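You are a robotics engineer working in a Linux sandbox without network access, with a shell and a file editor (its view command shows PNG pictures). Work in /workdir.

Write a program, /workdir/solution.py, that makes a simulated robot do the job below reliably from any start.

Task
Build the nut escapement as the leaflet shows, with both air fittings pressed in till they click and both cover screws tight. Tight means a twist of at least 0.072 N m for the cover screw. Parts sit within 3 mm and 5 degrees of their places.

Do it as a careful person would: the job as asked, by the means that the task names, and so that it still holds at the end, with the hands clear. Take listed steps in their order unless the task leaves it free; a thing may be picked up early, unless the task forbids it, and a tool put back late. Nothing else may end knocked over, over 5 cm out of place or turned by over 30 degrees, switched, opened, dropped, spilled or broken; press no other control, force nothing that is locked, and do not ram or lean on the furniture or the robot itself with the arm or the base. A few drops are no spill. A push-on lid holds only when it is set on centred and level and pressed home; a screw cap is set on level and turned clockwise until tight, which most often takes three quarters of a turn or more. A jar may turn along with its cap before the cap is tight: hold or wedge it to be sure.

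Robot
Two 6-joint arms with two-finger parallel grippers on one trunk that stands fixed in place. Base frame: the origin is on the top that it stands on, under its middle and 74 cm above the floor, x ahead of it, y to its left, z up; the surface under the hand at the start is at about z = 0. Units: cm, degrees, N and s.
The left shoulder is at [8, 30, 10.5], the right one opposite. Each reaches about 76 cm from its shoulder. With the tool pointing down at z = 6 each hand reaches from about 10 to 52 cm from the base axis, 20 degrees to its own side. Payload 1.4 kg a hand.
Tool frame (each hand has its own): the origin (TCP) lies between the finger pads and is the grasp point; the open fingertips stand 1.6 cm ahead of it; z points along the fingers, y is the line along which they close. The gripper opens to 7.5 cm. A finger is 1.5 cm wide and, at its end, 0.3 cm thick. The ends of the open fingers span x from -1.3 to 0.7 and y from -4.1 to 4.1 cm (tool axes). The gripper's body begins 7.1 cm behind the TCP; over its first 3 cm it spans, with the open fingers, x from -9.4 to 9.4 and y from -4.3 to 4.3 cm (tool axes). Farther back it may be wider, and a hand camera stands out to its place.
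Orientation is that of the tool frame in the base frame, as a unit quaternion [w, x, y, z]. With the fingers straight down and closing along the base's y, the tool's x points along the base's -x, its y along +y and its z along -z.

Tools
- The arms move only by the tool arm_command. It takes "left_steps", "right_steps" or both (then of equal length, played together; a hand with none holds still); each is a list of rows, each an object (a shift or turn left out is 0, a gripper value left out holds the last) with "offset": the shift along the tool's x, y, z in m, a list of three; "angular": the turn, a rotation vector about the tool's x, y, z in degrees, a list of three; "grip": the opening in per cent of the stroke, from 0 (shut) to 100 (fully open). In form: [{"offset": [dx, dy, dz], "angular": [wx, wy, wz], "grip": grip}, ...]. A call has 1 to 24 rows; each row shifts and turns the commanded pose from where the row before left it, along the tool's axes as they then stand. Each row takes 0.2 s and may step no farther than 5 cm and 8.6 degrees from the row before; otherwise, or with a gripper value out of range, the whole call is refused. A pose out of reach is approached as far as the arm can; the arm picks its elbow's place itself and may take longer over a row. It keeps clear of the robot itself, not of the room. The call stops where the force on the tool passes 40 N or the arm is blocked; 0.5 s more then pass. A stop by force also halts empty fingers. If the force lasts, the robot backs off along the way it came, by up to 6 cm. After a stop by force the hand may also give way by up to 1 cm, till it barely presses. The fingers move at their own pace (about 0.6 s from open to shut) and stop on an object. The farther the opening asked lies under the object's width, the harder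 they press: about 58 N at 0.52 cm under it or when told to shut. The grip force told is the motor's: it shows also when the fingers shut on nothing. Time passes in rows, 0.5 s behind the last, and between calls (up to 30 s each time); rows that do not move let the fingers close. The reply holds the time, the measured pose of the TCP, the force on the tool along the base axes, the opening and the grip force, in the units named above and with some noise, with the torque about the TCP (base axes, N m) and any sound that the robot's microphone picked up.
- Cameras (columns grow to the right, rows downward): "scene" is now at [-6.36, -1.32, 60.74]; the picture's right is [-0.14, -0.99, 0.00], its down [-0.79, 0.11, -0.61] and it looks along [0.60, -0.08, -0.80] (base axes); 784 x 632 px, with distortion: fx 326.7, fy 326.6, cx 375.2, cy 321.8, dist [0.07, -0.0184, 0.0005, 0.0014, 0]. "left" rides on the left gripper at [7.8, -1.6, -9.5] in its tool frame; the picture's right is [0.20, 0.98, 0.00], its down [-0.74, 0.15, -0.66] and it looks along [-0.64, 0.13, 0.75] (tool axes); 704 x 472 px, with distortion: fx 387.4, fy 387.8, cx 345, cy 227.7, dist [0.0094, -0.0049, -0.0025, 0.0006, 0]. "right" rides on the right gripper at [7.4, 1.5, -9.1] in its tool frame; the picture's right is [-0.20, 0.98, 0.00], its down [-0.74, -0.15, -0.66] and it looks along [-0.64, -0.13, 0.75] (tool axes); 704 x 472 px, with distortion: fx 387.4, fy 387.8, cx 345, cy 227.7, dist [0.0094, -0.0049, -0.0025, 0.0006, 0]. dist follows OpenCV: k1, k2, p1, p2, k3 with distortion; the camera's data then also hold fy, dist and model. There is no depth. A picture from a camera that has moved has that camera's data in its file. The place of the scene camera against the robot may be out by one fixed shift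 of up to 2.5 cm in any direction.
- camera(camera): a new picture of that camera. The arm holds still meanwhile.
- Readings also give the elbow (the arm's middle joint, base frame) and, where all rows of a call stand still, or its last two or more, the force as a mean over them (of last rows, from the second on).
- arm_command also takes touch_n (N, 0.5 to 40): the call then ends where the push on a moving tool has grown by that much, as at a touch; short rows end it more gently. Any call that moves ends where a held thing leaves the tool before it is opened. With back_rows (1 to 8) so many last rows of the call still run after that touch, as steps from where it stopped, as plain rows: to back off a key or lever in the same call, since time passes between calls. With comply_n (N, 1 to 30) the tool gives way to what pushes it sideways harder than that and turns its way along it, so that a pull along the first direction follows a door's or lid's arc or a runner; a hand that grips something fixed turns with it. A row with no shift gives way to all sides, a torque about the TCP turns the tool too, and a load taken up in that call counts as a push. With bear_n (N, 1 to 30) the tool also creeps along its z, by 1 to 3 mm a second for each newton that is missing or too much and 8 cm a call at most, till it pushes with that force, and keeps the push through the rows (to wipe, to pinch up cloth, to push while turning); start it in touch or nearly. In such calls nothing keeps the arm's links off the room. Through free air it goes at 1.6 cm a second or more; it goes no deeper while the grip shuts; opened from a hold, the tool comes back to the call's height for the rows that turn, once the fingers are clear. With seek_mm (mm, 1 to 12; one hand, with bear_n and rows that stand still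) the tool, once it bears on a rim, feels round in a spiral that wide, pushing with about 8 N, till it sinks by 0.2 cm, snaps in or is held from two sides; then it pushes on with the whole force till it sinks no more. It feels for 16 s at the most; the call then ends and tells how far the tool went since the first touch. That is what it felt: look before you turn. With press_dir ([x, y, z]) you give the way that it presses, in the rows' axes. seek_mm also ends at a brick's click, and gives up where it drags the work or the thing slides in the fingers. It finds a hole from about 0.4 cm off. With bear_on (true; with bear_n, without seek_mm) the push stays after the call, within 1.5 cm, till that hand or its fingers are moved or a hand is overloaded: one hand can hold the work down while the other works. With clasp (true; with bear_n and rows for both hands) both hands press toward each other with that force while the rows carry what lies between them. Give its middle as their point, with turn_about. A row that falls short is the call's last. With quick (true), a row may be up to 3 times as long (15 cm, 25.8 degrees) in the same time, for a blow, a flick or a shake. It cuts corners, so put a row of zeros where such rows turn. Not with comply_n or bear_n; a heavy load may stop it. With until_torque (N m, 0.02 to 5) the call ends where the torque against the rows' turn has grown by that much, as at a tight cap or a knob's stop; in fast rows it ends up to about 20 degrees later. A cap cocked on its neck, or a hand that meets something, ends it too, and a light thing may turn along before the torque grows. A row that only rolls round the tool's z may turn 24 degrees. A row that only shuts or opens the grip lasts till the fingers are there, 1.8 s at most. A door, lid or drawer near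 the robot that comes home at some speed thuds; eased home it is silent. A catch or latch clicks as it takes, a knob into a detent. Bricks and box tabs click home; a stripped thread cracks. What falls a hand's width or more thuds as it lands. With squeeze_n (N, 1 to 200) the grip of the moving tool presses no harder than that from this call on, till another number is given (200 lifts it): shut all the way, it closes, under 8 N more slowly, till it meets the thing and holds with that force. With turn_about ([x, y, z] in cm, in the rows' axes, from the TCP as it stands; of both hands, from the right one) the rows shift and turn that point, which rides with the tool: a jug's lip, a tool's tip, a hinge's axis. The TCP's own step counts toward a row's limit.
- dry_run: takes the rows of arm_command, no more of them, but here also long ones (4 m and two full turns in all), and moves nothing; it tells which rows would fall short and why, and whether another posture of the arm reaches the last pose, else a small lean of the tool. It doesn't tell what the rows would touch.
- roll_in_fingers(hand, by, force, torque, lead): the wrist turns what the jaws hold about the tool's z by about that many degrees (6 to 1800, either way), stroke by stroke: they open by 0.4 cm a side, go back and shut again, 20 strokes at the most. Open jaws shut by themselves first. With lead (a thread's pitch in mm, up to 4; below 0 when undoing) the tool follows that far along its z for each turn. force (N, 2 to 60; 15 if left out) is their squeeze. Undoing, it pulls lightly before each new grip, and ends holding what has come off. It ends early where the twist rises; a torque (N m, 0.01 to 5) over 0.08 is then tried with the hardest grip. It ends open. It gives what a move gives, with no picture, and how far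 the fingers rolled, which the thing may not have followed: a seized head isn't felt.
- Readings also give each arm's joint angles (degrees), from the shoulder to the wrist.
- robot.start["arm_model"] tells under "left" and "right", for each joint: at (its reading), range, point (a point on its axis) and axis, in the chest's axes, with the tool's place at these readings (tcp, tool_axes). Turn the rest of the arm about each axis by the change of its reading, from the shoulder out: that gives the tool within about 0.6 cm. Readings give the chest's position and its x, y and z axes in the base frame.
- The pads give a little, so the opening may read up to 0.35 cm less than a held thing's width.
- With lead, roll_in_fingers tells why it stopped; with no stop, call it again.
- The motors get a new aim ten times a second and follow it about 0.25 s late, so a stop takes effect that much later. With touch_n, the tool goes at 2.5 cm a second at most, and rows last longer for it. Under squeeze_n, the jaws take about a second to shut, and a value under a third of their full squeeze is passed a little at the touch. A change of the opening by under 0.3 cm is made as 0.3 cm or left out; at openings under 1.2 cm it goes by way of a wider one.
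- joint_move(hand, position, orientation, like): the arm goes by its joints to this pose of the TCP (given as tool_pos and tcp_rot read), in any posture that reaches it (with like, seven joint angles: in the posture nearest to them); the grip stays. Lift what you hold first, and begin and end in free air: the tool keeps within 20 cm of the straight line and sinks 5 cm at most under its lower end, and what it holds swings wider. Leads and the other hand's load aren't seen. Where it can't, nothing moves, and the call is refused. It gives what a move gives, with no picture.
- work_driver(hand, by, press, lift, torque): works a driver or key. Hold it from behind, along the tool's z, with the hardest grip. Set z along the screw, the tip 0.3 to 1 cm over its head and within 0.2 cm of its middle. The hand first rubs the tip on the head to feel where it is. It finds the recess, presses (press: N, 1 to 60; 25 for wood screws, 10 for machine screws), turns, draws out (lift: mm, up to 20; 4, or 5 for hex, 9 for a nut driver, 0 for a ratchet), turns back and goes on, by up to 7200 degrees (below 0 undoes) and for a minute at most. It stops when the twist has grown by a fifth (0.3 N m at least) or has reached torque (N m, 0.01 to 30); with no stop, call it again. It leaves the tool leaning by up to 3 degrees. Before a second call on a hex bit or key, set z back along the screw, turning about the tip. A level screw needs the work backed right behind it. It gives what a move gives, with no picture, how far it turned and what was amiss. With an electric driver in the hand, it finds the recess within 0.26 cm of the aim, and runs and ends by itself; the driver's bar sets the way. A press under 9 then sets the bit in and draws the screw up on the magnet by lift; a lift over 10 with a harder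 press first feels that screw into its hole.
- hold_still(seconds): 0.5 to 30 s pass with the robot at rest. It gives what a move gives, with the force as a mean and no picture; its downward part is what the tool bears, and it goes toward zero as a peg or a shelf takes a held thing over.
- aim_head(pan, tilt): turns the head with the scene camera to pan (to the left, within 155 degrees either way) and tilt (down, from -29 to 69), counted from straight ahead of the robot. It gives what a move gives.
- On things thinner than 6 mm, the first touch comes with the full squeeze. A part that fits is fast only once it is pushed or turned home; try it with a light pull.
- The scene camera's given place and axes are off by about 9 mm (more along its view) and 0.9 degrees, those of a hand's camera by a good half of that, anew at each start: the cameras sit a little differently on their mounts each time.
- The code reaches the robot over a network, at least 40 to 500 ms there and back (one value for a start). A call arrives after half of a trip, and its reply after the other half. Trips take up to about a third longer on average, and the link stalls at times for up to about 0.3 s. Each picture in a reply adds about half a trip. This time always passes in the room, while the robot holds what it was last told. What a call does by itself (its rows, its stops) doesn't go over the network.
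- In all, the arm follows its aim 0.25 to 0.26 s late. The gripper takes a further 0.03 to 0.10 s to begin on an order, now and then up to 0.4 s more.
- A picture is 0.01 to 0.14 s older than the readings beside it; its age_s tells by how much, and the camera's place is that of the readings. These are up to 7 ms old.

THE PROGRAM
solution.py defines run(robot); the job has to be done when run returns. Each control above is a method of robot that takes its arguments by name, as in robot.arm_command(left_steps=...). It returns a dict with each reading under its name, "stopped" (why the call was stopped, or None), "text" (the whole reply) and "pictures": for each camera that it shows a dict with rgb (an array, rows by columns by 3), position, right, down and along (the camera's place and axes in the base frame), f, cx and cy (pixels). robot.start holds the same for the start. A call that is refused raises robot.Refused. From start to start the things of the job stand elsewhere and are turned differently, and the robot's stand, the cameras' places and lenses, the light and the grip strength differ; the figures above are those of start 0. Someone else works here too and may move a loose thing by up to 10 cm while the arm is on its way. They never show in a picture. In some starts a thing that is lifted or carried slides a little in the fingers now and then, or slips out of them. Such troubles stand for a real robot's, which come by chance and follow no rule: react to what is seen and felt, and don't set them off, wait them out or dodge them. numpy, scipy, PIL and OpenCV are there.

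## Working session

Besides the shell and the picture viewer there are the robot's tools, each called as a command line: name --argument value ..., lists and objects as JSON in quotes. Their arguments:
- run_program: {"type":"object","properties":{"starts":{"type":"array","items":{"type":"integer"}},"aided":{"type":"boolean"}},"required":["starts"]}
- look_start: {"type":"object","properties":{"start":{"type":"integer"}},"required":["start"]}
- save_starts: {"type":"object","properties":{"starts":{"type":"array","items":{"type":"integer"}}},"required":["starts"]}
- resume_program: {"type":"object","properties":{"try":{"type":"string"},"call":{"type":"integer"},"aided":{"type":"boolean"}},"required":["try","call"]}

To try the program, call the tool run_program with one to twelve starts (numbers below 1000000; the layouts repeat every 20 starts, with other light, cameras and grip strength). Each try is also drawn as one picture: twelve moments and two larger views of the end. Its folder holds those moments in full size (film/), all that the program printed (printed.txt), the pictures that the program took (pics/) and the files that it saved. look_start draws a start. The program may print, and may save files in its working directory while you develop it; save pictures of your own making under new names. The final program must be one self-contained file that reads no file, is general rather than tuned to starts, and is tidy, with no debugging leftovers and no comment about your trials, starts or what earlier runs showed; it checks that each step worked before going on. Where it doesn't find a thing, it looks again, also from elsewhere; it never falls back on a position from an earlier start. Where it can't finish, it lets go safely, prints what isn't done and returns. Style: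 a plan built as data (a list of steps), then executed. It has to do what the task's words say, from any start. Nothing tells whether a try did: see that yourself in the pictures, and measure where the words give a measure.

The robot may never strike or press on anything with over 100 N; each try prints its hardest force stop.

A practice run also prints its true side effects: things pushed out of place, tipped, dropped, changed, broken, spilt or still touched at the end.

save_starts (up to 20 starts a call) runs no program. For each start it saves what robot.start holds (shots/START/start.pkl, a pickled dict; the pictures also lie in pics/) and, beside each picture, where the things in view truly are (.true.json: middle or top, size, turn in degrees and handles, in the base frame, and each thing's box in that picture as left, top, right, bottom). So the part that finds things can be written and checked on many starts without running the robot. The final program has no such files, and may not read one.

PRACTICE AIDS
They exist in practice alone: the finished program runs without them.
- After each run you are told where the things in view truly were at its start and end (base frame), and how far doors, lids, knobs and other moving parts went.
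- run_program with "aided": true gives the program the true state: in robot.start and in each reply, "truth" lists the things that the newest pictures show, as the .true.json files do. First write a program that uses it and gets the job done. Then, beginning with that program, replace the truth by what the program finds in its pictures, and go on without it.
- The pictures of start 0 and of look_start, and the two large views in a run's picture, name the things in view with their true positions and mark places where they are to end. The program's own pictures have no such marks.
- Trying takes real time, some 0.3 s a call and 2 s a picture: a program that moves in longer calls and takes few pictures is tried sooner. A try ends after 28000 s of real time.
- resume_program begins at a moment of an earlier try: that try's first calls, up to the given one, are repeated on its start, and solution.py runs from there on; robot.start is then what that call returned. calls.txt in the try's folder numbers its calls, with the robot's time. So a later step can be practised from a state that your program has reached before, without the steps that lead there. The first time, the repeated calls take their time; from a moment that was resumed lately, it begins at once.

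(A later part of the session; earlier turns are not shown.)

```bash
cd /workdir/dev; cat g_work.py
```

```text
from f_plan import *


# ---------------------------------------------------------------------------
# Looking, picking up and putting down
# ---------------------------------------------------------------------------

class Held:
    """A thing in the fingers; 'pose' is told in the tool frame."""

    FIRM = spread_of(0.08, 0.03, 0.06, 0.5, 1.5, 0.5)
    SLID = spread_of(0.25, 0.08, 0.35, 0.8, 10.0, 0.8)
    SLIDES = [shift(x, 0, z) @ turn(Y, angle) for angle in range(-15, 16, 5)
              for x, z in ((0, 0), (0.3, 0), (-0.3, 0), (0, 0.3), (0, 0.6), (0, -0.3))]

    def __init__(self, thing, grip, held_pose):
        self.thing, self.grip, self.pose, self.settled, self.origin = thing, grip, held_pose, held_pose, thing.pose

    def grasp(self, arm):
        """The hold as the planner is to judge it: the fingertips may come to rest a little before the thing does."""
        return Grasp(arm, self.grip, self.grip.settling @ inverse(self.pose) @ shift(z=-0.2))

    def measure(self, shot):
        view, back = View(shot.picture, self.thing.shape, shot.screens[:1]), inverse(shot.arm.camera)
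        from_pads = shift(*-PAD) @ self.settled
        rolling = spread_of(0, 0, 0, 0, 0, 8.0 * (self.thing.period <= 60))
        expected, spread = back @ self.settled, carried(self.SLID, from_pads) + rolling

        def merit(each):
            return (each.support - 0.006 * surprise(twist_of(inverse(expected) @ each.seen), spread)) * (each.count / match.count) ** 0.1

        match = best_fit([view], expected, carried(self.FIRM, from_pads) + rolling)
        if match.support < 0.9 and match.count:
            slid = max([fit([view], back @ shift(*PAD) @ slide @ from_pads, expected, spread, 2.5) for slide in self.SLIDES]
                       + [best_fit([view], expected, 3 * spread, 10)], key=merit)
            lead = 0.035 if self.thing.period < 60 else 0.04 + 5 / match.count
            if merit(slid) > max(match.support + lead, 0.6):
                match, self.settled = slid, shot.arm.camera @ slid.seen
        self.pose = shot.arm.camera @ match.seen
        shot.screens[1] = (self.thing.shape, match.seen)
        return view, match


class Worker:
    def __init__(self, robot):
        self.robot, self.world = robot, World(robot)
        self.planner, self.arms, self.trying = Planner(self.world), self.world.arms, []

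    def begin(self):
        self.planner.failed, self.planner.reluctance, self.trying = [], 0.0, []
        for arm in self.arms:
            arm.heard = ""

    def heard(self, sound):
        return any(sound in arm.heard for arm in self.arms)

    def holder(self):
        return next((arm for arm in self.arms if arm.held), None)

    def look(self, arm=None):
        name = arm.side if arm else "scene"
        picture = self.robot.camera(camera=name)["pictures"][name]
        if arm:
            arm.read_picture(picture)
        return Shot(picture, self.world.mats[name], self.world.errors, self.arms, arm)

    def insist(self, arm, done):
        if arm.held and arm.opening < arm.held.grip.width - 0.55:
            raise Setback(f"the {arm.held.thing.name} slipped out of the fingers")
        if not done:
            raise Setback(f"the {arm.side} arm was stopped")

    def rise(self, arm, opening=None):
        """Lifts the hand straight up till it is over all things."""
        room, here = Room(self.world, arm), arm.true_pose()
        height = room.height - apply(here, room.outline())[:, 2].min()
        if height > 0.5:
            self.insist(arm, arm.glide(raised(here, min(height, 3.0)), 1.0))
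            if height > 3.5:
                self.insist(arm, arm.travel([room.hover(arm.true_pose())], opening))

    def go(self, arm, links, opening=None):
        """Takes the hand over all things to a hovering pose, with the other arm out of the way."""
        for each in sorted(self.arms, key=lambda each: each is arm):
            goal = links if each is arm else PARKED * (each.outward, 1, 1, 1, 1, 1)
            if np.abs(each.links() - goal).max() > 3.0:
                self.rise(each)
                way = Room(self.world, each).way(each.links(), goal)
                self.insist(each, each.travel(way, opening if each is arm else None))

    def descend(self, arm, goal, opening=None):
        """Takes the hovering hand over a pose in free air, and then down to it."""
        offset = (arm.true_pose() - goal)[:3, 3]
        if norm(offset[:2]) > 2.5 and offset[2] > 1.5:
            self.insist(arm, arm.glide(raised(goal, offset[2] - 1.0)))
        self.insist(arm, arm.glide(goal, opening=opening))
        if arm.is_far_from(goal):
            arm.jump(arm.joints)
            self.insist(arm, arm.glide(goal))
        if arm.is_far_from(goal):
            raise Setback(f"the {arm.side} arm doesn't get where it should")

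    def park(self):
        self.go(self.arms[0], PARKED)

    def look_at(self, point, distance, arms=None, roll=0.0, slant=0.0):
        """A picture of that point by the arm that has the best view of it, or None."""
        options = [(*Room(self.world, arm).viewpoint(point, distance, roll, slant), arm) for arm in arms or self.arms]
        links, _, arm = min(options, key=lambda option: option[1] + norm(point - option[2].shoulder) / 25)
        if links is None:
            return None
        self.go(arm, links, STROKE)
        if arm.opening < STROKE - 0.2:
            arm.grip(STROKE)
        return self.look(arm)

    # -- Getting to know the robot and the table ------------------------------

    def calibrate_camera(self, arm):
        """Finds where the hand's camera truly sits from how it sees the fingers."""
        views, expected = [], inverse(arm.camera)
        poses = [(0, 5, 95, 60, 0, 0), PARKED, (30, 0, 100, 55, 0, 40), PARKED]
        for links, opening in zip(poses, (STROKE, 2.5, 5.0, 1.5)):
            self.insist(arm, arm.travel([np.multiply(links, (arm.outward, 1, 1, 1, 1, 1))], opening))
            views.append(View(self.look(arm).picture, fingers_shape(round(arm.opening, 2))))
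            if links is PARKED:
                match = best_fit(views, expected, carried(spread_of(0.35, 0.35, 0.9, 0.6, 0.6, 0.6), expected), 12)
                if match.support > 0.75:
                    break
        if match.support < 0.55:
            raise Setback(f"the {arm.side} camera doesn't show the fingers")
        arm.camera = inverse(match.seen)

    def scene_shots(self):
        """Pictures of the table with the arms out of the way: as the head stands, then turned aside."""
        self.park()
        for pan in (None, 30.0, -30.0):
            if pan is not None:
                self.robot.aim_head(pan=pan, tilt=55.0)
            shot = self.look()
            self.world.map_table(shot)
            yield shot

    def find_base(self):
        world = self.world
        world.base.pose = None
        for shot in self.scene_shots():
            sighting = world.search(shot, world.base, world.on_table, [UPRIGHT])
            if sighting and sighting.score > 0.8:
                world.anchor_base(sighting)
                world.find(shot, [world.leaflet])
                for arm, (roll, slant) in itertools.product(self.arms, ((-70, 0), (0, 60), (70, 0))):
                    near = self.look_at(world.base.middle, 23.0, [arm], roll, slant)
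                    if near:
                        world.locate_base(near)
                world.leaflet.pose = None
                return shot
        raise Setback("the base is nowhere to be seen")

    def survey(self, step):
        for arm in self.arms:
            self.calibrate_camera(arm)
        self.world.find(self.find_base(), self.world.missing())
        self.sweep([thing for thing in self.world.missing() if thing is not self.world.leaflet], 4)

    def sweep(self, wanted, most):
        """Takes the hands' cameras to the least known parts of the table till the wanted things have turned up."""
        for point in self.world.blank_spots()[:most]:
            if all(thing.pose is not None for thing in wanted):
                break
            shot = self.look_at(point, 28.0)
            if shot:
                self.world.review(shot, wanted[0] if len(wanted) == 1 else None)

    def look_for(self, thing, spot, roll):
        shot = self.look_at(spot, 23.0, roll=roll, slant=20.0 * bool(roll))
        if shot:
            self.world.review(shot, thing)

    def find(self, thing):
        """Makes sure that the thing's place is known."""
        world = self.world
        for roll in VIEW_ROLLS:
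            if thing.pose is None and thing.last_spot is not None:
                self.look_for(thing, thing.last_spot, roll)
        if thing.pose is None:
            for other in world.known(world.base):
                other.pose = other.pose if other.confirmed or other.fitted else None
            for shot in self.scene_shots():
                world.find(shot, world.missing(), thing)
                if thing.pose is not None:
                    break
        self.sweep([thing], 12)
        if thing.pose is None:
            raise Setback(f"the {thing.name} is nowhere to be seen")

    # -- Picking up -----------------------------------------------------------

    def take(self, thing, seats, rise):
        """Looks at the thing from close by and picks it up. Returns the spot for it on the table, if it needs one."""
        for roll in 2 * VIEW_ROLLS:
            self.find(thing)
            self.look_for(thing, thing.middle, roll)
            self.find(thing)
            grasp, spot = self.approach(thing, seats, rise)
            if grasp and self.close_on(thing, grasp):
                return spot
        raise Setback(f"the {thing.name} can't be grasped where it lies")

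    def approach(self, thing, seats, rise):
        """Takes a hand over the best grasp in which the robot doesn't meet itself. Returns that and any spot on the table."""
        for _ in range(8):
            grasp, spot, final = self.planner.next_move(thing, seats, rise)
            if grasp is None:
                break
            arm, goal = grasp.arm, thing.guess() @ grasp.tool
            self.trying = [(arm, arm.links_for(goal))]
            self.go(arm, Room(self.world, arm).hover(goal), STROKE)
            if not arm.meets_robot(goal):
                return grasp, None if final else spot
            self.planner.barred += self.trying
        return None, None

    def close_on(self, thing, grasp):
        """Shuts the fingers on the thing, unless a last look shows that it has moved."""
        arm, world = grasp.arm, self.world
        goal = thing.guess() @ grasp.tool
        opening = min(grasp.grip.width + PICK_GAP, STROKE)
        if Room(world, arm).ease(goal, opening)[0] < 1.0:
            opening = grasp.grip.width + RELEASE_GAP
        above = thing.top + 0.8 - apply(goal, TIP_CORNERS)[:, 2].min()
        self.descend(arm, raised(goal, above), min(opening + 1.5, STROKE))
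        world.check(self.look(arm), thing)
        if thing.pose is None or norm(thing.pose[:3, 3] - (goal @ inverse(grasp.tool))[:3, 3]) > 1.0:
            return False
        placed = thing.nearest_turn(thing.pose, goal @ inverse(grasp.tool))
        goal = placed @ grasp.tool
        self.insist(arm, arm.glide(raised(goal, above - 0.4), opening=opening))
        arm.trim(raised(goal, above - 0.4), PAD, np.array([0.1, 0.1, 0.3, 1.5, 1.5, 1.5]), 3)
        self.insist(arm, arm.glide(raised(goal, 0.05), 0.6))
        arm.trim(goal, PAD, np.array([0.08, 0.08, 0.06, 1.2, 1.2, 1.2]), 4)
        before = inverse(arm.true_pose()) @ placed
        arm.grip(0.0)
        arm.grip(0.0)
        if not -0.5 < arm.opening - grasp.grip.width < 0.25:
            raise Setback(f"the fingers missed the {thing.name}")
        point, axis = apply(before, grasp.grip.point), before[:3, :3] @ grasp.grip.axis
        squared = shift(point[0], 0, point[2]) @ pose(matrix=swing(axis, np.sign(axis[1]) * Y)) @ shift(*-point) @ before
        arm.held = Held(thing, grasp.grip, squared @ grasp.grip.settling)
        thing.forget()
        thing.lifted = True
        arm.change_load()
        return True

    # -- Putting down ---------------------------------------------------------

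    def carry(self, arm, placed):
        """Brings the held thing to that pose, which is in free air."""
        goal = placed @ inverse(arm.held.pose)
        self.rise(arm)
        self.go(arm, Room(self.world, arm).hover(goal))
        self.descend(arm, goal)

    def let_go(self, arm, backing=0.0):
        """Opens the fingers, draws them back along their length by so much and lifts the hand."""
        held = arm.held
        held.thing.pose, held.thing.stance = arm.true_pose() @ held.pose, None
        arm.held = None
        arm.grip(min(held.grip.width + RELEASE_GAP, STROKE))
        arm.change_load()
        if backing:
            self.insist(arm, arm.glide(arm.true_pose() @ shift(z=-backing), 0.5))
        self.rise(arm)

    def set_down(self, arm, spot):
        held, corners = arm.held, arm.held.thing.shape.corners
        placed = spot @ held.grip.settling
        placed = raised(placed, apply(spot, corners)[:, 2].min() - apply(placed, corners)[:, 2].min())
        self.trying = [(arm, arm.links_for(placed @ inverse(held.pose)))]
        self.carry(arm, raised(placed, 1.5))
        held.measure(self.look(arm))
        goal = placed @ inverse(held.pose)
        self.insist(arm, arm.glide(raised(goal, 0.3), 0.7))
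        for depth in (0.2, 0.5):
            self.insist(arm, arm.glide(raised(goal, -depth), 0.3, free=False))
            if self.height_over(arm, placed) < 0.3:
                break
        if self.height_over(arm, placed) > 0.7:
            raise Setback(f"the {held.thing.name} doesn't come down on the table")
        self.let_go(arm, 1.5)
        held.thing.pose, held.thing.confirmed = spot, False
        self.planner.reluctance += 4.0

    def fetch(self, step):
        """Picks the thing up, by way of the table if need be, in a grasp that can take it to its seat."""
        thing, arm = self.world.things[step.thing], self.holder()
        if arm:
            spot = self.planner.better_hold(arm, *self.goal(step))
            if spot is None:
                return arm
            self.set_down(arm, spot)
        for _ in range(4):
            spot = self.take(thing, *self.goal(step))
            if spot is None:
                return self.holder()
            self.set_down(self.holder(), spot)
        raise Setback(f"no grasp takes the {thing.name} to its seat")

    def goal(self, step):
        """The poses in which the thing is let go, and how far above them it has to be held first."""
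        return raised(self.seats(step), step.drop), step.entry - step.drop + 0.8

    def seats(self, step):
        """The poses in which the thing is in its place."""
        world, period = self.world, self.world.things[step.thing].period
        host = world.base.pose @ world.things[step.host].on_base if step.host else world.base.pose
        return np.array([host @ flat(*step.seat, yaw) for yaw in range(0, 360, period if period > 60 else 10)])

    def choose_seat(self, arm, step, seats):
        held, seats_let_go = arm.held, raised(seats, step.drop)
        cost, index = self.planner.seat_cost(Room(self.world, arm), held.thing, held.grasp(arm), seats_let_go, self.goal(step)[1])
        if cost == math.inf:
            raise Setback(f"the {step.thing} can't be seated as it is held")
        return seats[index]

    def sight_seat(self, arm, step, seat):
        """Measures the held thing and its seat in one picture; the seat is turned as it suits the hand."""
        shot, held, tool = self.look(arm), arm.held, seat @ inverse(arm.held.pose)
        settled = held.settled
        held.measure(shot)
        if not self.world.locate_base(shot):
            raise Setback("the base isn't where it was")
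        if step.host:
            self.world.locate_fitted(shot, self.world.things[step.host])
        seat = held.thing.nearest_turn(self.seats(step)[0], tool @ held.pose)
        return seat if held.settled is settled else self.choose_seat(arm, step, seat[None])

    def height_over(self, arm, seat):
        return (arm.true_pose() @ arm.held.pose)[2, 3] - seat[2, 3]

    def enter(self, arm, step):
        """Starts the held thing onto its pins or into its hole. Returns its seat."""
        held, seat = arm.held, self.choose_seat(arm, step, self.seats(step))
        tool = raised(seat, step.drop) @ inverse(held.pose)
        self.trying = [(arm, arm.links_for(tool))]
        across = unit(tool[:3, 1] * (1, 1, 0))
        along = np.cross(across, Z) * (1 if tool[:3, 2] @ np.cross(across, Z) > 0 else -1)
        leaning = rotation(np.cross(Z, along) * step.lean)

        def placed(height, aside, tipped=leaning):
            return pose(seat[:3, 3] + aside + (step.entry + height) * Z, tipped @ seat[:3, :3])

        self.carry(arm, placed(1.0, 0.0))
        tolerance = np.array([step.slack, step.slack, 0.12, 0.8, 0.8, math.degrees(step.slack / held.thing.shape.radius) + 0.1])
        for attempt, offset in enumerate(PECKS):
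            aside = 2 * step.slack * np.array(offset) @ (along, across) + self.world.base.pose[:3, :3] @ step.aside
            for look in range(3 if attempt % 4 == 0 else 1):
                if attempt % 4 == 0:
                    seat = self.sight_seat(arm, step, seat)
                meeting = arm.links_for(placed(0.01 * step.lean - 0.05, aside - 0.015 * step.lean * along) @ inverse(held.pose))
                point = held.pose[:3, 3]
                sinking = -np.eye(6)[1] / joint_effects(arm.shoulder, meeting, apply(tool_pose(arm.shoulder, meeting), point))[2, 1]
                ready = arm.true_pose(meeting - 0.35 * sinking)
                far = norm(arm.miss(ready, point)[:3])
                if far > 0.4:
                    self.insist(arm, arm.glide(raised(ready, 0.08), 0.5))
                arm.trim(ready, point, tolerance, 6)
                self.insist(arm, True)
                if look and far < 0.2:
                    break
            if norm(arm.miss(ready, point)[:3]) > 0.5:
                raise Setback(f"the {step.thing} doesn't get over its place")
            start = arm.links()
            self.insist(arm, arm.follow([start + sinking * drop for drop in np.linspace(0.15, 0.9, 5)], rest=2)[0])
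            if step.lean:
                self.insist(arm, arm.glide(placed(-0.5, aside + 0.25 * along) @ inverse(held.pose), 0.1, free=False))
                self.insist(arm, arm.glide(placed(-0.9, aside, np.eye(3)) @ inverse(held.pose), 0.5, free=False))
            if self.height_over(arm, seat) < step.entry - (0.45 if step.lean else 0.3):
                return seat
            if attempt % 4 == 1:
                self.feel_rim(arm, step, seat)
            self.insist(arm, arm.follow([arm.links() - 0.5 * sinking] * bool(step.lean) + [start], rest=2)[0])
        raise Setback(f"the {step.thing} doesn't go in")

    def feel_rim(self, arm, step, seat):
        """A picture hardly tells how far off a thin thing is, but the height at which it rests on its hole's rim does."""
        held, excess = arm.held, self.height_over(arm, seat) - step.entry + 0.1
        if held.thing.period <= 60 and not step.lean and 0.17 < abs(excess) < 0.7:
            ray = (held.pose - arm.camera)[:3, 3]
            held.pose = held.settled = shift(*ray * excess / -(arm.true_pose()[2, :3] @ ray)) @ held.pose

    def lower(self, arm, step, seat):
        """Takes the held thing down to where it is let go, bit by bit, and rocks it where it binds."""
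        goal, pushes = raised(seat, step.drop) @ inverse(arm.held.pose), [0.25, 0.25, 0.5, 0.5, 0.9, 1.4]
        for _ in range(16):
            target = max(self.height_over(arm, seat) - step.drop - 0.8, -0.12)
            self.insist(arm, arm.glide(raised(goal, target), 0.35, free=False))
            height = self.height_over(arm, seat) - step.drop
            if height < 0.15 or not pushes:
                break
            if height > target + 0.27:
                middle = arm.links_near(raised(goal, height - pushes.pop(0)))
                rocking = [middle + (0, 0, 0, 1.2 * math.cos(angle), 1.2 * math.sin(angle), 0) for angle in np.arange(12) * np.pi / 3]
                self.insist(arm, arm.follow(rocking + [middle])[0])
        if height + step.drop > max(step.entry - 0.7, 0.5):
            self.feel_rim(arm, step, seat)
            raise Setback(f"the {step.thing} doesn't go down")

    def confirm(self, arm, step):
        """Lets go and looks whether the thing sits in its place."""
        thing = arm.held.thing
        self.let_go(arm)
        arm.grip(STROKE)
        shot = self.look(arm)
        self.world.locate_base(shot)
        if not self.world.sits(shot, thing, self.seats(step)):
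            raise Setback(f"the {step.thing} doesn't sit in its place")

    def seated(self, step):
        """Looks whether a thing that was lost or let go near its seat has ended in it."""
        thing, seats = self.world.things[step.thing], self.seats(step)
        shot = thing.spot is not None and norm((thing.spot - seats[0, :3, 3])[:2]) < 5 and self.look_at(seats[0, :3, 3], 18.0)
        return bool(shot) and self.world.locate_base(shot) and self.world.sits(shot, thing, seats)

    # -- The steps --------------------------------------------------------------

    def put_on(self, step):
        if self.world.things[step.thing].fitted:
            return
        arm = self.fetch(step)
        self.lower(arm, step, self.enter(arm, step))
        self.confirm(arm, step)

    def slide_in(self, step):
        """Lowers the thing along the side of its channel, well off the stop, and then slides it up against that."""
        if self.world.things[step.thing].fitted:
            return
        arm = self.fetch(step)
        seat = self.enter(arm, step)
        axes = self.world.base.pose[:3, :3]
        self.lower(arm, step, shift(*axes @ (0.2, 0.4, 0)) @ seat)
        self.insist(arm, arm.glide(shift(*axes @ (0.05, -0.4, 0.03)) @ seat @ inverse(arm.held.pose), 0.15, free=False))
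        self.confirm(arm, step)

    def press_in(self, step):
        """Stands a fitting in its hole, grips it anew from above and presses till it clicks."""
        thing, spent = self.world.things[step.thing], []
        if not thing.fitted and not self.heard("snap"):
            arm = self.fetch(step)
            self.enter(arm, step)
            self.confirm(arm, step)
        while not self.heard("snap"):
            grasp = len(spent) < 3 and self.planner.from_above(thing, round_grips(1.9, 1.15), spent)
            if not grasp:
                raise Setback(f"the {thing.name} doesn't click")
            arm, goal = grasp.arm, thing.pose @ grasp.tool
            self.trying = [(arm, arm.links_for(goal))]
            self.go(arm, Room(self.world, arm).hover(goal))
            if not self.close_on(thing, grasp):
                raise Setback(f"the {thing.name} has moved")
            spent.append(arm.true_pose()[:3, 1])
            self.press(arm)
            self.confirm(arm, step)
        if not thing.fitted:
            self.world.fix(thing, self.seats(step)[0])

    def press(self, arm):
        """Presses the held thing straight down, harder and harder, till it clicks."""
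        start = arm.links()
        give = arm.give(start, arm.held.pose[:3, 3])
        for low, high in itertools.pairwise((0, 8, 14, 18, 22, 26, 31)):
            self.insist(arm, arm.follow([start + force * give for force in np.linspace(low, high, 4)[1:]], rest=2)[0])
            if self.heard("snap"):
                break
        self.insist(arm, arm.follow([start + force * give for force in np.linspace(high, 2.0, 5)[1:]])[0])

    def screw_in(self, step):
        """Stands a screw in its hole and turns it with the fingertips till it is down and they feel it tight."""
        world, thing = self.world, self.world.things[step.thing]
        if not thing.fitted:
            arm = self.fetch(step)
            self.lower(arm, step, self.enter(arm, step))
            self.confirm(arm, step)
        arm, yaws = self.planner.stroke(thing, self.seats(step)[0, :3, 3] + (SHANK - THREAD) * Z)
        if arm is None:
            raise Setback(f"there is no room to turn the {thing.name}")

        def circle(height):
            return circling(self.seats(step)[0, :3, 3] + (SHANK - THREAD + height) * Z, yaws)

        self.go(arm, Room(world, arm).hover(circle(0.0)[0]), STROKE)
        self.insist(arm, arm.glide(circle(3.0)[0]))
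        world.check(self.look(arm), thing)
        idle = self.twist(arm, circle(3.0))
        world.check(self.look(arm), thing)
        self.insist(arm, arm.follow(arm.links_for(circle(3.0))[::-1], TURNING_GAP)[0])
        depth, twists, sure = 0.12, [], False
        for stroke in range(MOST_STROKES):
            left = thing.pose[2, 3] - self.seats(step)[0, 2, 3] + THREAD
            if not sure or left < 0.05 or stroke % 4 == 0:
                self.insist(arm, arm.glide(circle(left + 0.5)[0], 0.7))
                world.locate_base(self.look(arm))
            arm.trim(circle(left + 0.35)[0], PAD, np.array([0.12, 0.12, 0.15, 1.5, 1.5, 5.0]), 3)
            self.insist(arm, arm.glide(circle(left - depth)[0], 0.25, free=False))
            arm.grip(0.0)
            twist = self.twist(arm, circle(max(left - depth, -0.08))) - idle if arm.opening > 0.55 else 0.0
            sure = arm.opening > 0.55
            log("stroke", stroke, "left %.2f depth %.2f twist %.3f idle %.3f" % (left, depth, twist, idle), sure, arm.opening, DBG["screw"](arm, thing))
            if sure:
                thing.sink(world.base, min(left, PITCH * (yaws[0] - yaws[-1]) / 360))
            if sure and left < 0.01:
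                twists.append(twist)
            depth = min(depth + 0.07 * (not sure or left < 0.01 and twist < FIRM_TWIST), 0.3)
            arm.grip(TURNING_GAP)
            if sum(each > FIRM_TWIST for each in twists) >= 2 or sum(each > TIGHT + 0.01 for each in twists) >= 4:
                break
            back = arm.links_for(circle(left + 0.35))
            self.insist(arm, arm.follow(back[int(np.abs(back - arm.links())[:, 5].argmin())::-1])[0])
        self.rise(arm)
        arm.grip(STROKE)
        shot = self.look(arm)
        world.locate_base(shot)
        tight = max(twists, default=0.0) > TIGHT + 0.015 or sum(sorted(twists)[-3:]) / 3 > TIGHT + 0.008
        if not tight or not world.shows(shot, thing, raised(self.seats(step)[0], -THREAD))[0]:
            raise Setback(f"the {thing.name} isn't tight")

    def twist(self, arm, tools):
        """Turns the hand through these poses and tells the mean torque against that, in N m."""
        torques = []
        for part in np.array_split(arm.links_for(tools[1:]), 3):
            if not arm.follow(part)[0]:
                return 0.0
            torques.append(arm.reply[arm.side + "_moment"][2])
        return float(np.mean(torques))

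    def withdraw(self):
        """Takes note of what the fingers have lost, and gets the hands clear of the work."""
        for arm in self.arms:
            if arm.held and arm.opening < arm.held.grip.width - 0.55:
                arm.held.thing.last_spot = arm.true_pose()[:3, 3] * (1, 1, 0)
                arm.held = None
            arm.change_load()
            if not arm.held:
                arm.grip(min(arm.opening + 0.8, STROKE))
            self.rise(arm)

    def recover(self, step):
        """Makes ready for another attempt, which is to go about it another way if there is one."""
        self.planner.failed += self.trying
        self.trying, arm = [], self.holder()
        if arm and self.heard("snap"):
            self.let_go(arm)
        self.withdraw()
        if step.seat and not self.holder() and not self.world.things[step.thing].fitted:
            self.seated(step)

    def finish(self):
        """Puts back what is still held and parks the arms."""
        try:
            if self.holder():
                self.withdraw()
            if self.holder():
                self.set_down(self.holder(), self.holder().held.origin)
            self.park()
        except Setback as setback:
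            print(f"The hands aren't clear: {setback}.")


VIEW_ROLLS = (0, 70, -70)
SHANK, THREAD, PITCH = 3.5, 0.45, 0.08
TIGHT, FIRM_TWIST, MOST_STROKES = 0.072, 0.105, 26
PECKS = [(0, 0), (0, 0), (1, 0), (-1, 0), (0, 0), (0, 1), (0, -1), (2, 0), (-2, 0), (1, 1), (-1, -1), (1, -1), (-1, 1)]
```

```bash
cd /workdir/dev; cat h_run.py x_debug.py
```

```text
from g_work import *


# ---------------------------------------------------------------------------
# The plan
# ---------------------------------------------------------------------------

class Step:
    """'seat' is the thing's place on its host (the base, if none is named), and 'entry' how far above that it first
    meets pins or a hole. 'slack' is how exactly it is to be aimed, and 'aside' how far off the seat."""

    def __init__(self, skill, thing, seat=None, entry=0.0, slack=0.0, host=None, aside=(0, 0, 0), lean=0.0, drop=0.0):
        self.skill, self.thing, self.seat, self.entry, self.slack = skill, thing, seat, entry, slack
        self.host, self.aside, self.lean, self.drop = host, np.array(aside, float), lean, drop


PLAN = [Step(Worker.survey, "base"),
        Step(Worker.put_on, "plate", (-2.75, -3.25, 1.8), 2.5, 0.05),
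        Step(Worker.put_on, "first rail", (-2.75, -4.9, 2.6), 1.7, 0.05),
        Step(Worker.put_on, "second rail", (-2.75, -1.6, 2.6), 1.7, 0.05),
        Step(Worker.put_on, "guide", (6.8, -2.45, 1.8), 1.4, 0.05),
        Step(Worker.slide_in, "shuttle", (4.5, -2.0, 1.8), 1.8, 0.035, aside=(0.04, 0.3, 0)),
        Step(Worker.put_on, "cylinder", (4.5, 4.75, 1.8), 1.2, 0.05),
        Step(Worker.press_in, "first fitting", (0, -1.3, 2.0), 0.8, 0.06, host="cylinder", lean=11.0),
        Step(Worker.press_in, "second fitting", (0, 1.3, 2.0), 0.8, 0.06, host="cylinder", lean=11.0),
        Step(Worker.put_on, "cover", (-2.75, -3.25, 3.6), 0.85, 0.05, aside=(-0.06, 0, 0)),
        Step(Worker.screw_in, "first screw", (0, -1.65, -2.25), 3.05, 0.035, host="cover", drop=0.5),
        Step(Worker.screw_in, "second screw", (0, 1.65, -2.25), 3.05, 0.035, host="cover", drop=0.5),
        Step(Worker.put_on, "sensor", (2.6, 0, 0.1), 1.7, 0.035, host="cover")]
ATTEMPTS = 6


def carry_out(worker, step):
    worker.begin()
    for attempt in range(ATTEMPTS):
        try:
            if attempt:
                worker.recover(step)
            step.skill(worker, step)
            return True
        except Setback as setback:
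            print(f"Setback: {setback}.")
    return False


def run(robot):
    worker = Worker(robot)
    left = list(itertools.dropwhile(lambda step: carry_out(worker, step), PLAN))
    worker.finish()
    print("Not done: " + ", ".join(step.thing for step in left) + "." if left else "The escapement is built.")
import pickle,time,traceback,warnings
np.set_printoptions(suppress=True,linewidth=220,precision=2)
LOG=open('log.txt','w');DBG={'n':0,'items':[],'shot':None,'w':None}
def log(*a):
    w=DBG['w'];t=max(x.reply['time'] for x in w.arms) if w else 0
    print('%6.1f #%d'%(t,DBG['n']),*a,file=LOG,flush=True)
def _flush():
    sh=DBG['shot']
    if sh is None: return
    im=cv2.resize(sh.picture.rgb[:,:,::-1],None,fx=2,fy=2,interpolation=cv2.INTER_CUBIC)
    for k,(view,T) in enumerate(DBG['items']):
        for u in view.edges(T)[2]:
            c=(u+.5)*2-.5;cv2.circle(im,(int(c[0]*16),int(c[1]*16)),12,[(0,255,0),(255,0,255),(0,255,255),(255,255,0)][k%4],-1,cv2.LINE_AA,4)
    if sh.arm: im=cv2.rotate(im,cv2.ROTATE_180)
    cv2.putText(im,str(DBG['n']),(5,28),0,1,(0,255,255),2);cv2.imwrite('o%03d.jpg'%DBG['n'],im,[1,88]);DBG['items']=[];DBG['shot']=None
def wrapm(cls,name,before=None,after=None):
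    f=getattr(cls,name)
    def g(self,*a,**k):
        if before: before(self,*a,**k)
        r=f(self,*a,**k)
        if after: after(r,self,*a,**k)
        return r
    setattr(cls,name,g)
def _state(w):
    return dict(values=w.errors.values.copy(),spread=w.errors.spread.copy(),anchor=w.base_anchor,mats=w.mats,bare=w.bare.copy(),
        things={n:(t.pose,t.stance,t.on_base,t.confirmed,t.last_spot,t.lifted) for n,t in w.things.items()},
        arms=[(a.joints.copy(),a.play,a.opening,a.camera,a.held and (a.held.thing.name,a.held.pose,a.held.settled,a.held.grip.__dict__),a.shoulder) for a in w.arms])
def _look(r,self,arm=None):
    _flush();DBG['n']+=1;DBG['shot']=r;p=r.picture
    d=dict(rgb=cv2.imencode('.png',p.rgb)[1],f=p.focal[0],fy=p.focal[1],cx=p.centre[0],cy=p.centre[1],dist=p.lens,position=r.stated[:3,3],right=r.stated[:3,0],down=r.stated[:3,1],along=r.stated[:3,2])
    pickle.dump(dict(pic=d,cam=arm.side if arm else 'scene',state=_state(self.world)),open('s%03d.pkl'%DBG['n'],'wb'))
wrapm(Worker,'look',after=_look)
def fs(s): return 'sup %.2f in %.2f out %.2f vis %.2f'%(s.match.support,s.inner,s.outer,s.match.in_sight)
def _acc(r,self,th,s):
    if s.shot is DBG['shot']: DBG['items'].append((s.view,s.match.seen))
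    log('  seen',th.name,th.middle,'yaw %.0f tilt %.0f'%(yaw_of(th.pose),tilt_of(th.pose)),fs(s),'loose'*(s.stance is None))
wrapm(World,'accept',after=_acc)
def _base(r,self,s):
    DBG['items'].append((s.view,s.match.seen));log('  base',s.change,fs(s),'n',s.match.count,'sd',np.sqrt(np.diag(s.match.spread))[:3].round(3).tolist())
wrapm(World,'take_base',after=_base)
wrapm(Thing,'forget',before=lambda self:traceback.extract_stack()[-3].name in('sits','close_on') or log('  forget',self.name))
def _screw(arm,thing):
    c=thing.middle;t=sorted([t for t in arm.reply.get('truth') or () if t['name']=='cover screw'],key=lambda t:norm(c-t['centre']))[:1]
    return [(t['centre'][2],t['yaw']) for t in t]
DBG['screw']=_screw
wrapm(World,'shows',after=lambda r,self,shot,th,seat:th in self.screws and log('  shows',r[0],r[1] is not None and twist_of(inverse(seat)@r[1])))
def tru(th,P,w):
    key=th.name.split()[-1];T=[t for t in DBG.get('truth') or () if t['name'].split()[-1]==key]
    if not T: return ''
    c=apply(P,th.shape.middle);t=min(T,key=lambda t:norm(c-t['centre']));b=w.base.pose
    k=[t for t in DBG['truth0'] if t['name']=='escapement base'];bt=flat(*(k[0]['centre'][:2] if k else b[:2,3]),yaw=k[0]['yaw'] if k else -90)
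    return 'true err %s tilt %.1f/%d'%((apply(inverse(b),c)-apply(inverse(bt),t['centre'])).round(2),tilt_of(P),t['tilt'])
def _meas(r,self,shot):
    DBG['items'].append((r[0],r[1].seen));o=self.__dict__.setdefault('_first',self.settled);c=shift(*-PAD)
    log('  held',self.thing.name,twist_of(c@self.pose@inverse(c@o)),'sup %.2f n %d'%(r[1].support,r[1].count),'open',shot.arm.opening,tru(self.thing,shot.arm.true_pose()@self.pose,DBG['w']))
wrapm(Held,'measure',after=_meas)
def _sits(r,self,shot,th,seats):
    if th.pose is None: return log('SITS',th.name,r)
    T=inverse(shot.camera())@th.pose;v=self.view(shot,th,th.pose);DBG['items'].append((v,T));seat=max(seats,key=lambda e:np.trace(e[:3,:3].T@th.pose[:3,:3]))
    log('SITS',th.name,r,twist_of(inverse(seat)@th.pose),'sup %.2f'%fit([v],T,T,FIXED*.01,1).support)
wrapm(World,'sits',after=_sits)
def _fitted(r,self,shot,th):
    DBG['items'].append((self.view(shot,th,th.pose),inverse(shot.camera())@th.pose));log('  host',th.name,twist_of(th.on_base))
wrapm(World,'locate_fitted',after=_fitted)
def _call(r,self,control,**k):
    DBG['calls']=DBG.get('calls',0)+1
    DBG.setdefault('moves',[]).append((self.side,r['time'],self.aim.copy(),self.joints.copy(),self.held and self.held.thing.name,len(k.get(self.side+'_steps',())),self.force,self.opening))
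    extra=[l for l in r['text'].split('\n') if l and not l.startswith(('left','right','chest','head pan','time','stopped','stops so'))]
    if r['stopped'] or control not in('arm_command','joint_move') or extra: log('  CALL',control,r['stopped'],'|',extra)
wrapm(Arm,'call',after=_call)
wrapm(Arm,'trim',before=lambda self,*a:DBG.update(c0=DBG.get('calls',0)),after=lambda r,self,g,p,t,n=5:log('  trim',bool(r),DBG['calls']-DBG['c0'],self.miss(g,p),*(('bias',self.lag[:,0],'fr',self.lag[:,1]) if not r else ())))
wrapm(Worker,'height_over',after=lambda r,self,arm,seat:DBG.get('hc')!=DBG['calls'] and not DBG.update(hc=DBG['calls']) and log('  height %.2f'%r,'off',twist_of(inverse(seat)@arm.true_pose()@arm.held.pose),'lag',arm.aim-arm.joints,'F',arm.force))
def _nm(r,self,th,*a): log('  plan',th.name,r[0] and (r[0].arm.side,r[0].grip.point,'tilt %.0f'%tilt_of(th.pose@r[0].tool@turn(X,180)),r[0].arm.links_for(th.pose@r[0].tool).round()),r[2],None if r[2] else r[1][:3,3])
wrapm(Planner,'next_move',after=_nm)
wrapm(Worker,'feel_rim',before=lambda self,a,*k:DBG.update(hp=a.held.pose),after=lambda r,self,a,*k:log('  feel',(a.held.pose-DBG['hp'])[:3,3]))
for _n in('put_on','slide_in','close_on','set_down','enter','let_go','recover','sweep','press_in','screw_in'):
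    if hasattr(Worker,_n): wrapm(Worker,_n,before=lambda self,*a,_n=_n,**k:log(_n.upper()))
wrapm(Worker,'close_on',after=lambda r,self,th,g:log('  closed',r,g.arm.opening,g.grip.width))
wrapm(Arm,'meets_robot',after=lambda r,self,T:r and log('  BARRED'))
wrapm(Planner,'better_hold',after=lambda r,self,*a:log('  better_hold',r is not None and r[:3,3]))
wrapm(Worker,'__init__',after=lambda r,self,robot:DBG.update(w=self.world))
wrapm(Setback,'__init__',before=lambda self,m:log('SETBACK',m))
_run=run
def run(robot):
    t0=time.process_time();cam=robot.camera;DBG['truth0']=list(robot.start.get('truth') or ())
    def camera(**k):
        r=cam(**k);DBG['truth']=r.get('truth');DBG['truth0']+=[t for t in r.get('truth') or () if t['name']=='escapement base'];return r
    robot.camera=camera
    try: _run(robot)
    except Exception: log(traceback.format_exc());print(traceback.format_exc()[-600:])
    pickle.dump(DBG.get('moves'),open('moves.pkl','wb'));_flush();w=DBG['w'];print('fitted',sum(t.fitted for t in w.things.values()),'pics',DBG['n'],'cpu %.0f'%(time.process_time()-t0))
```

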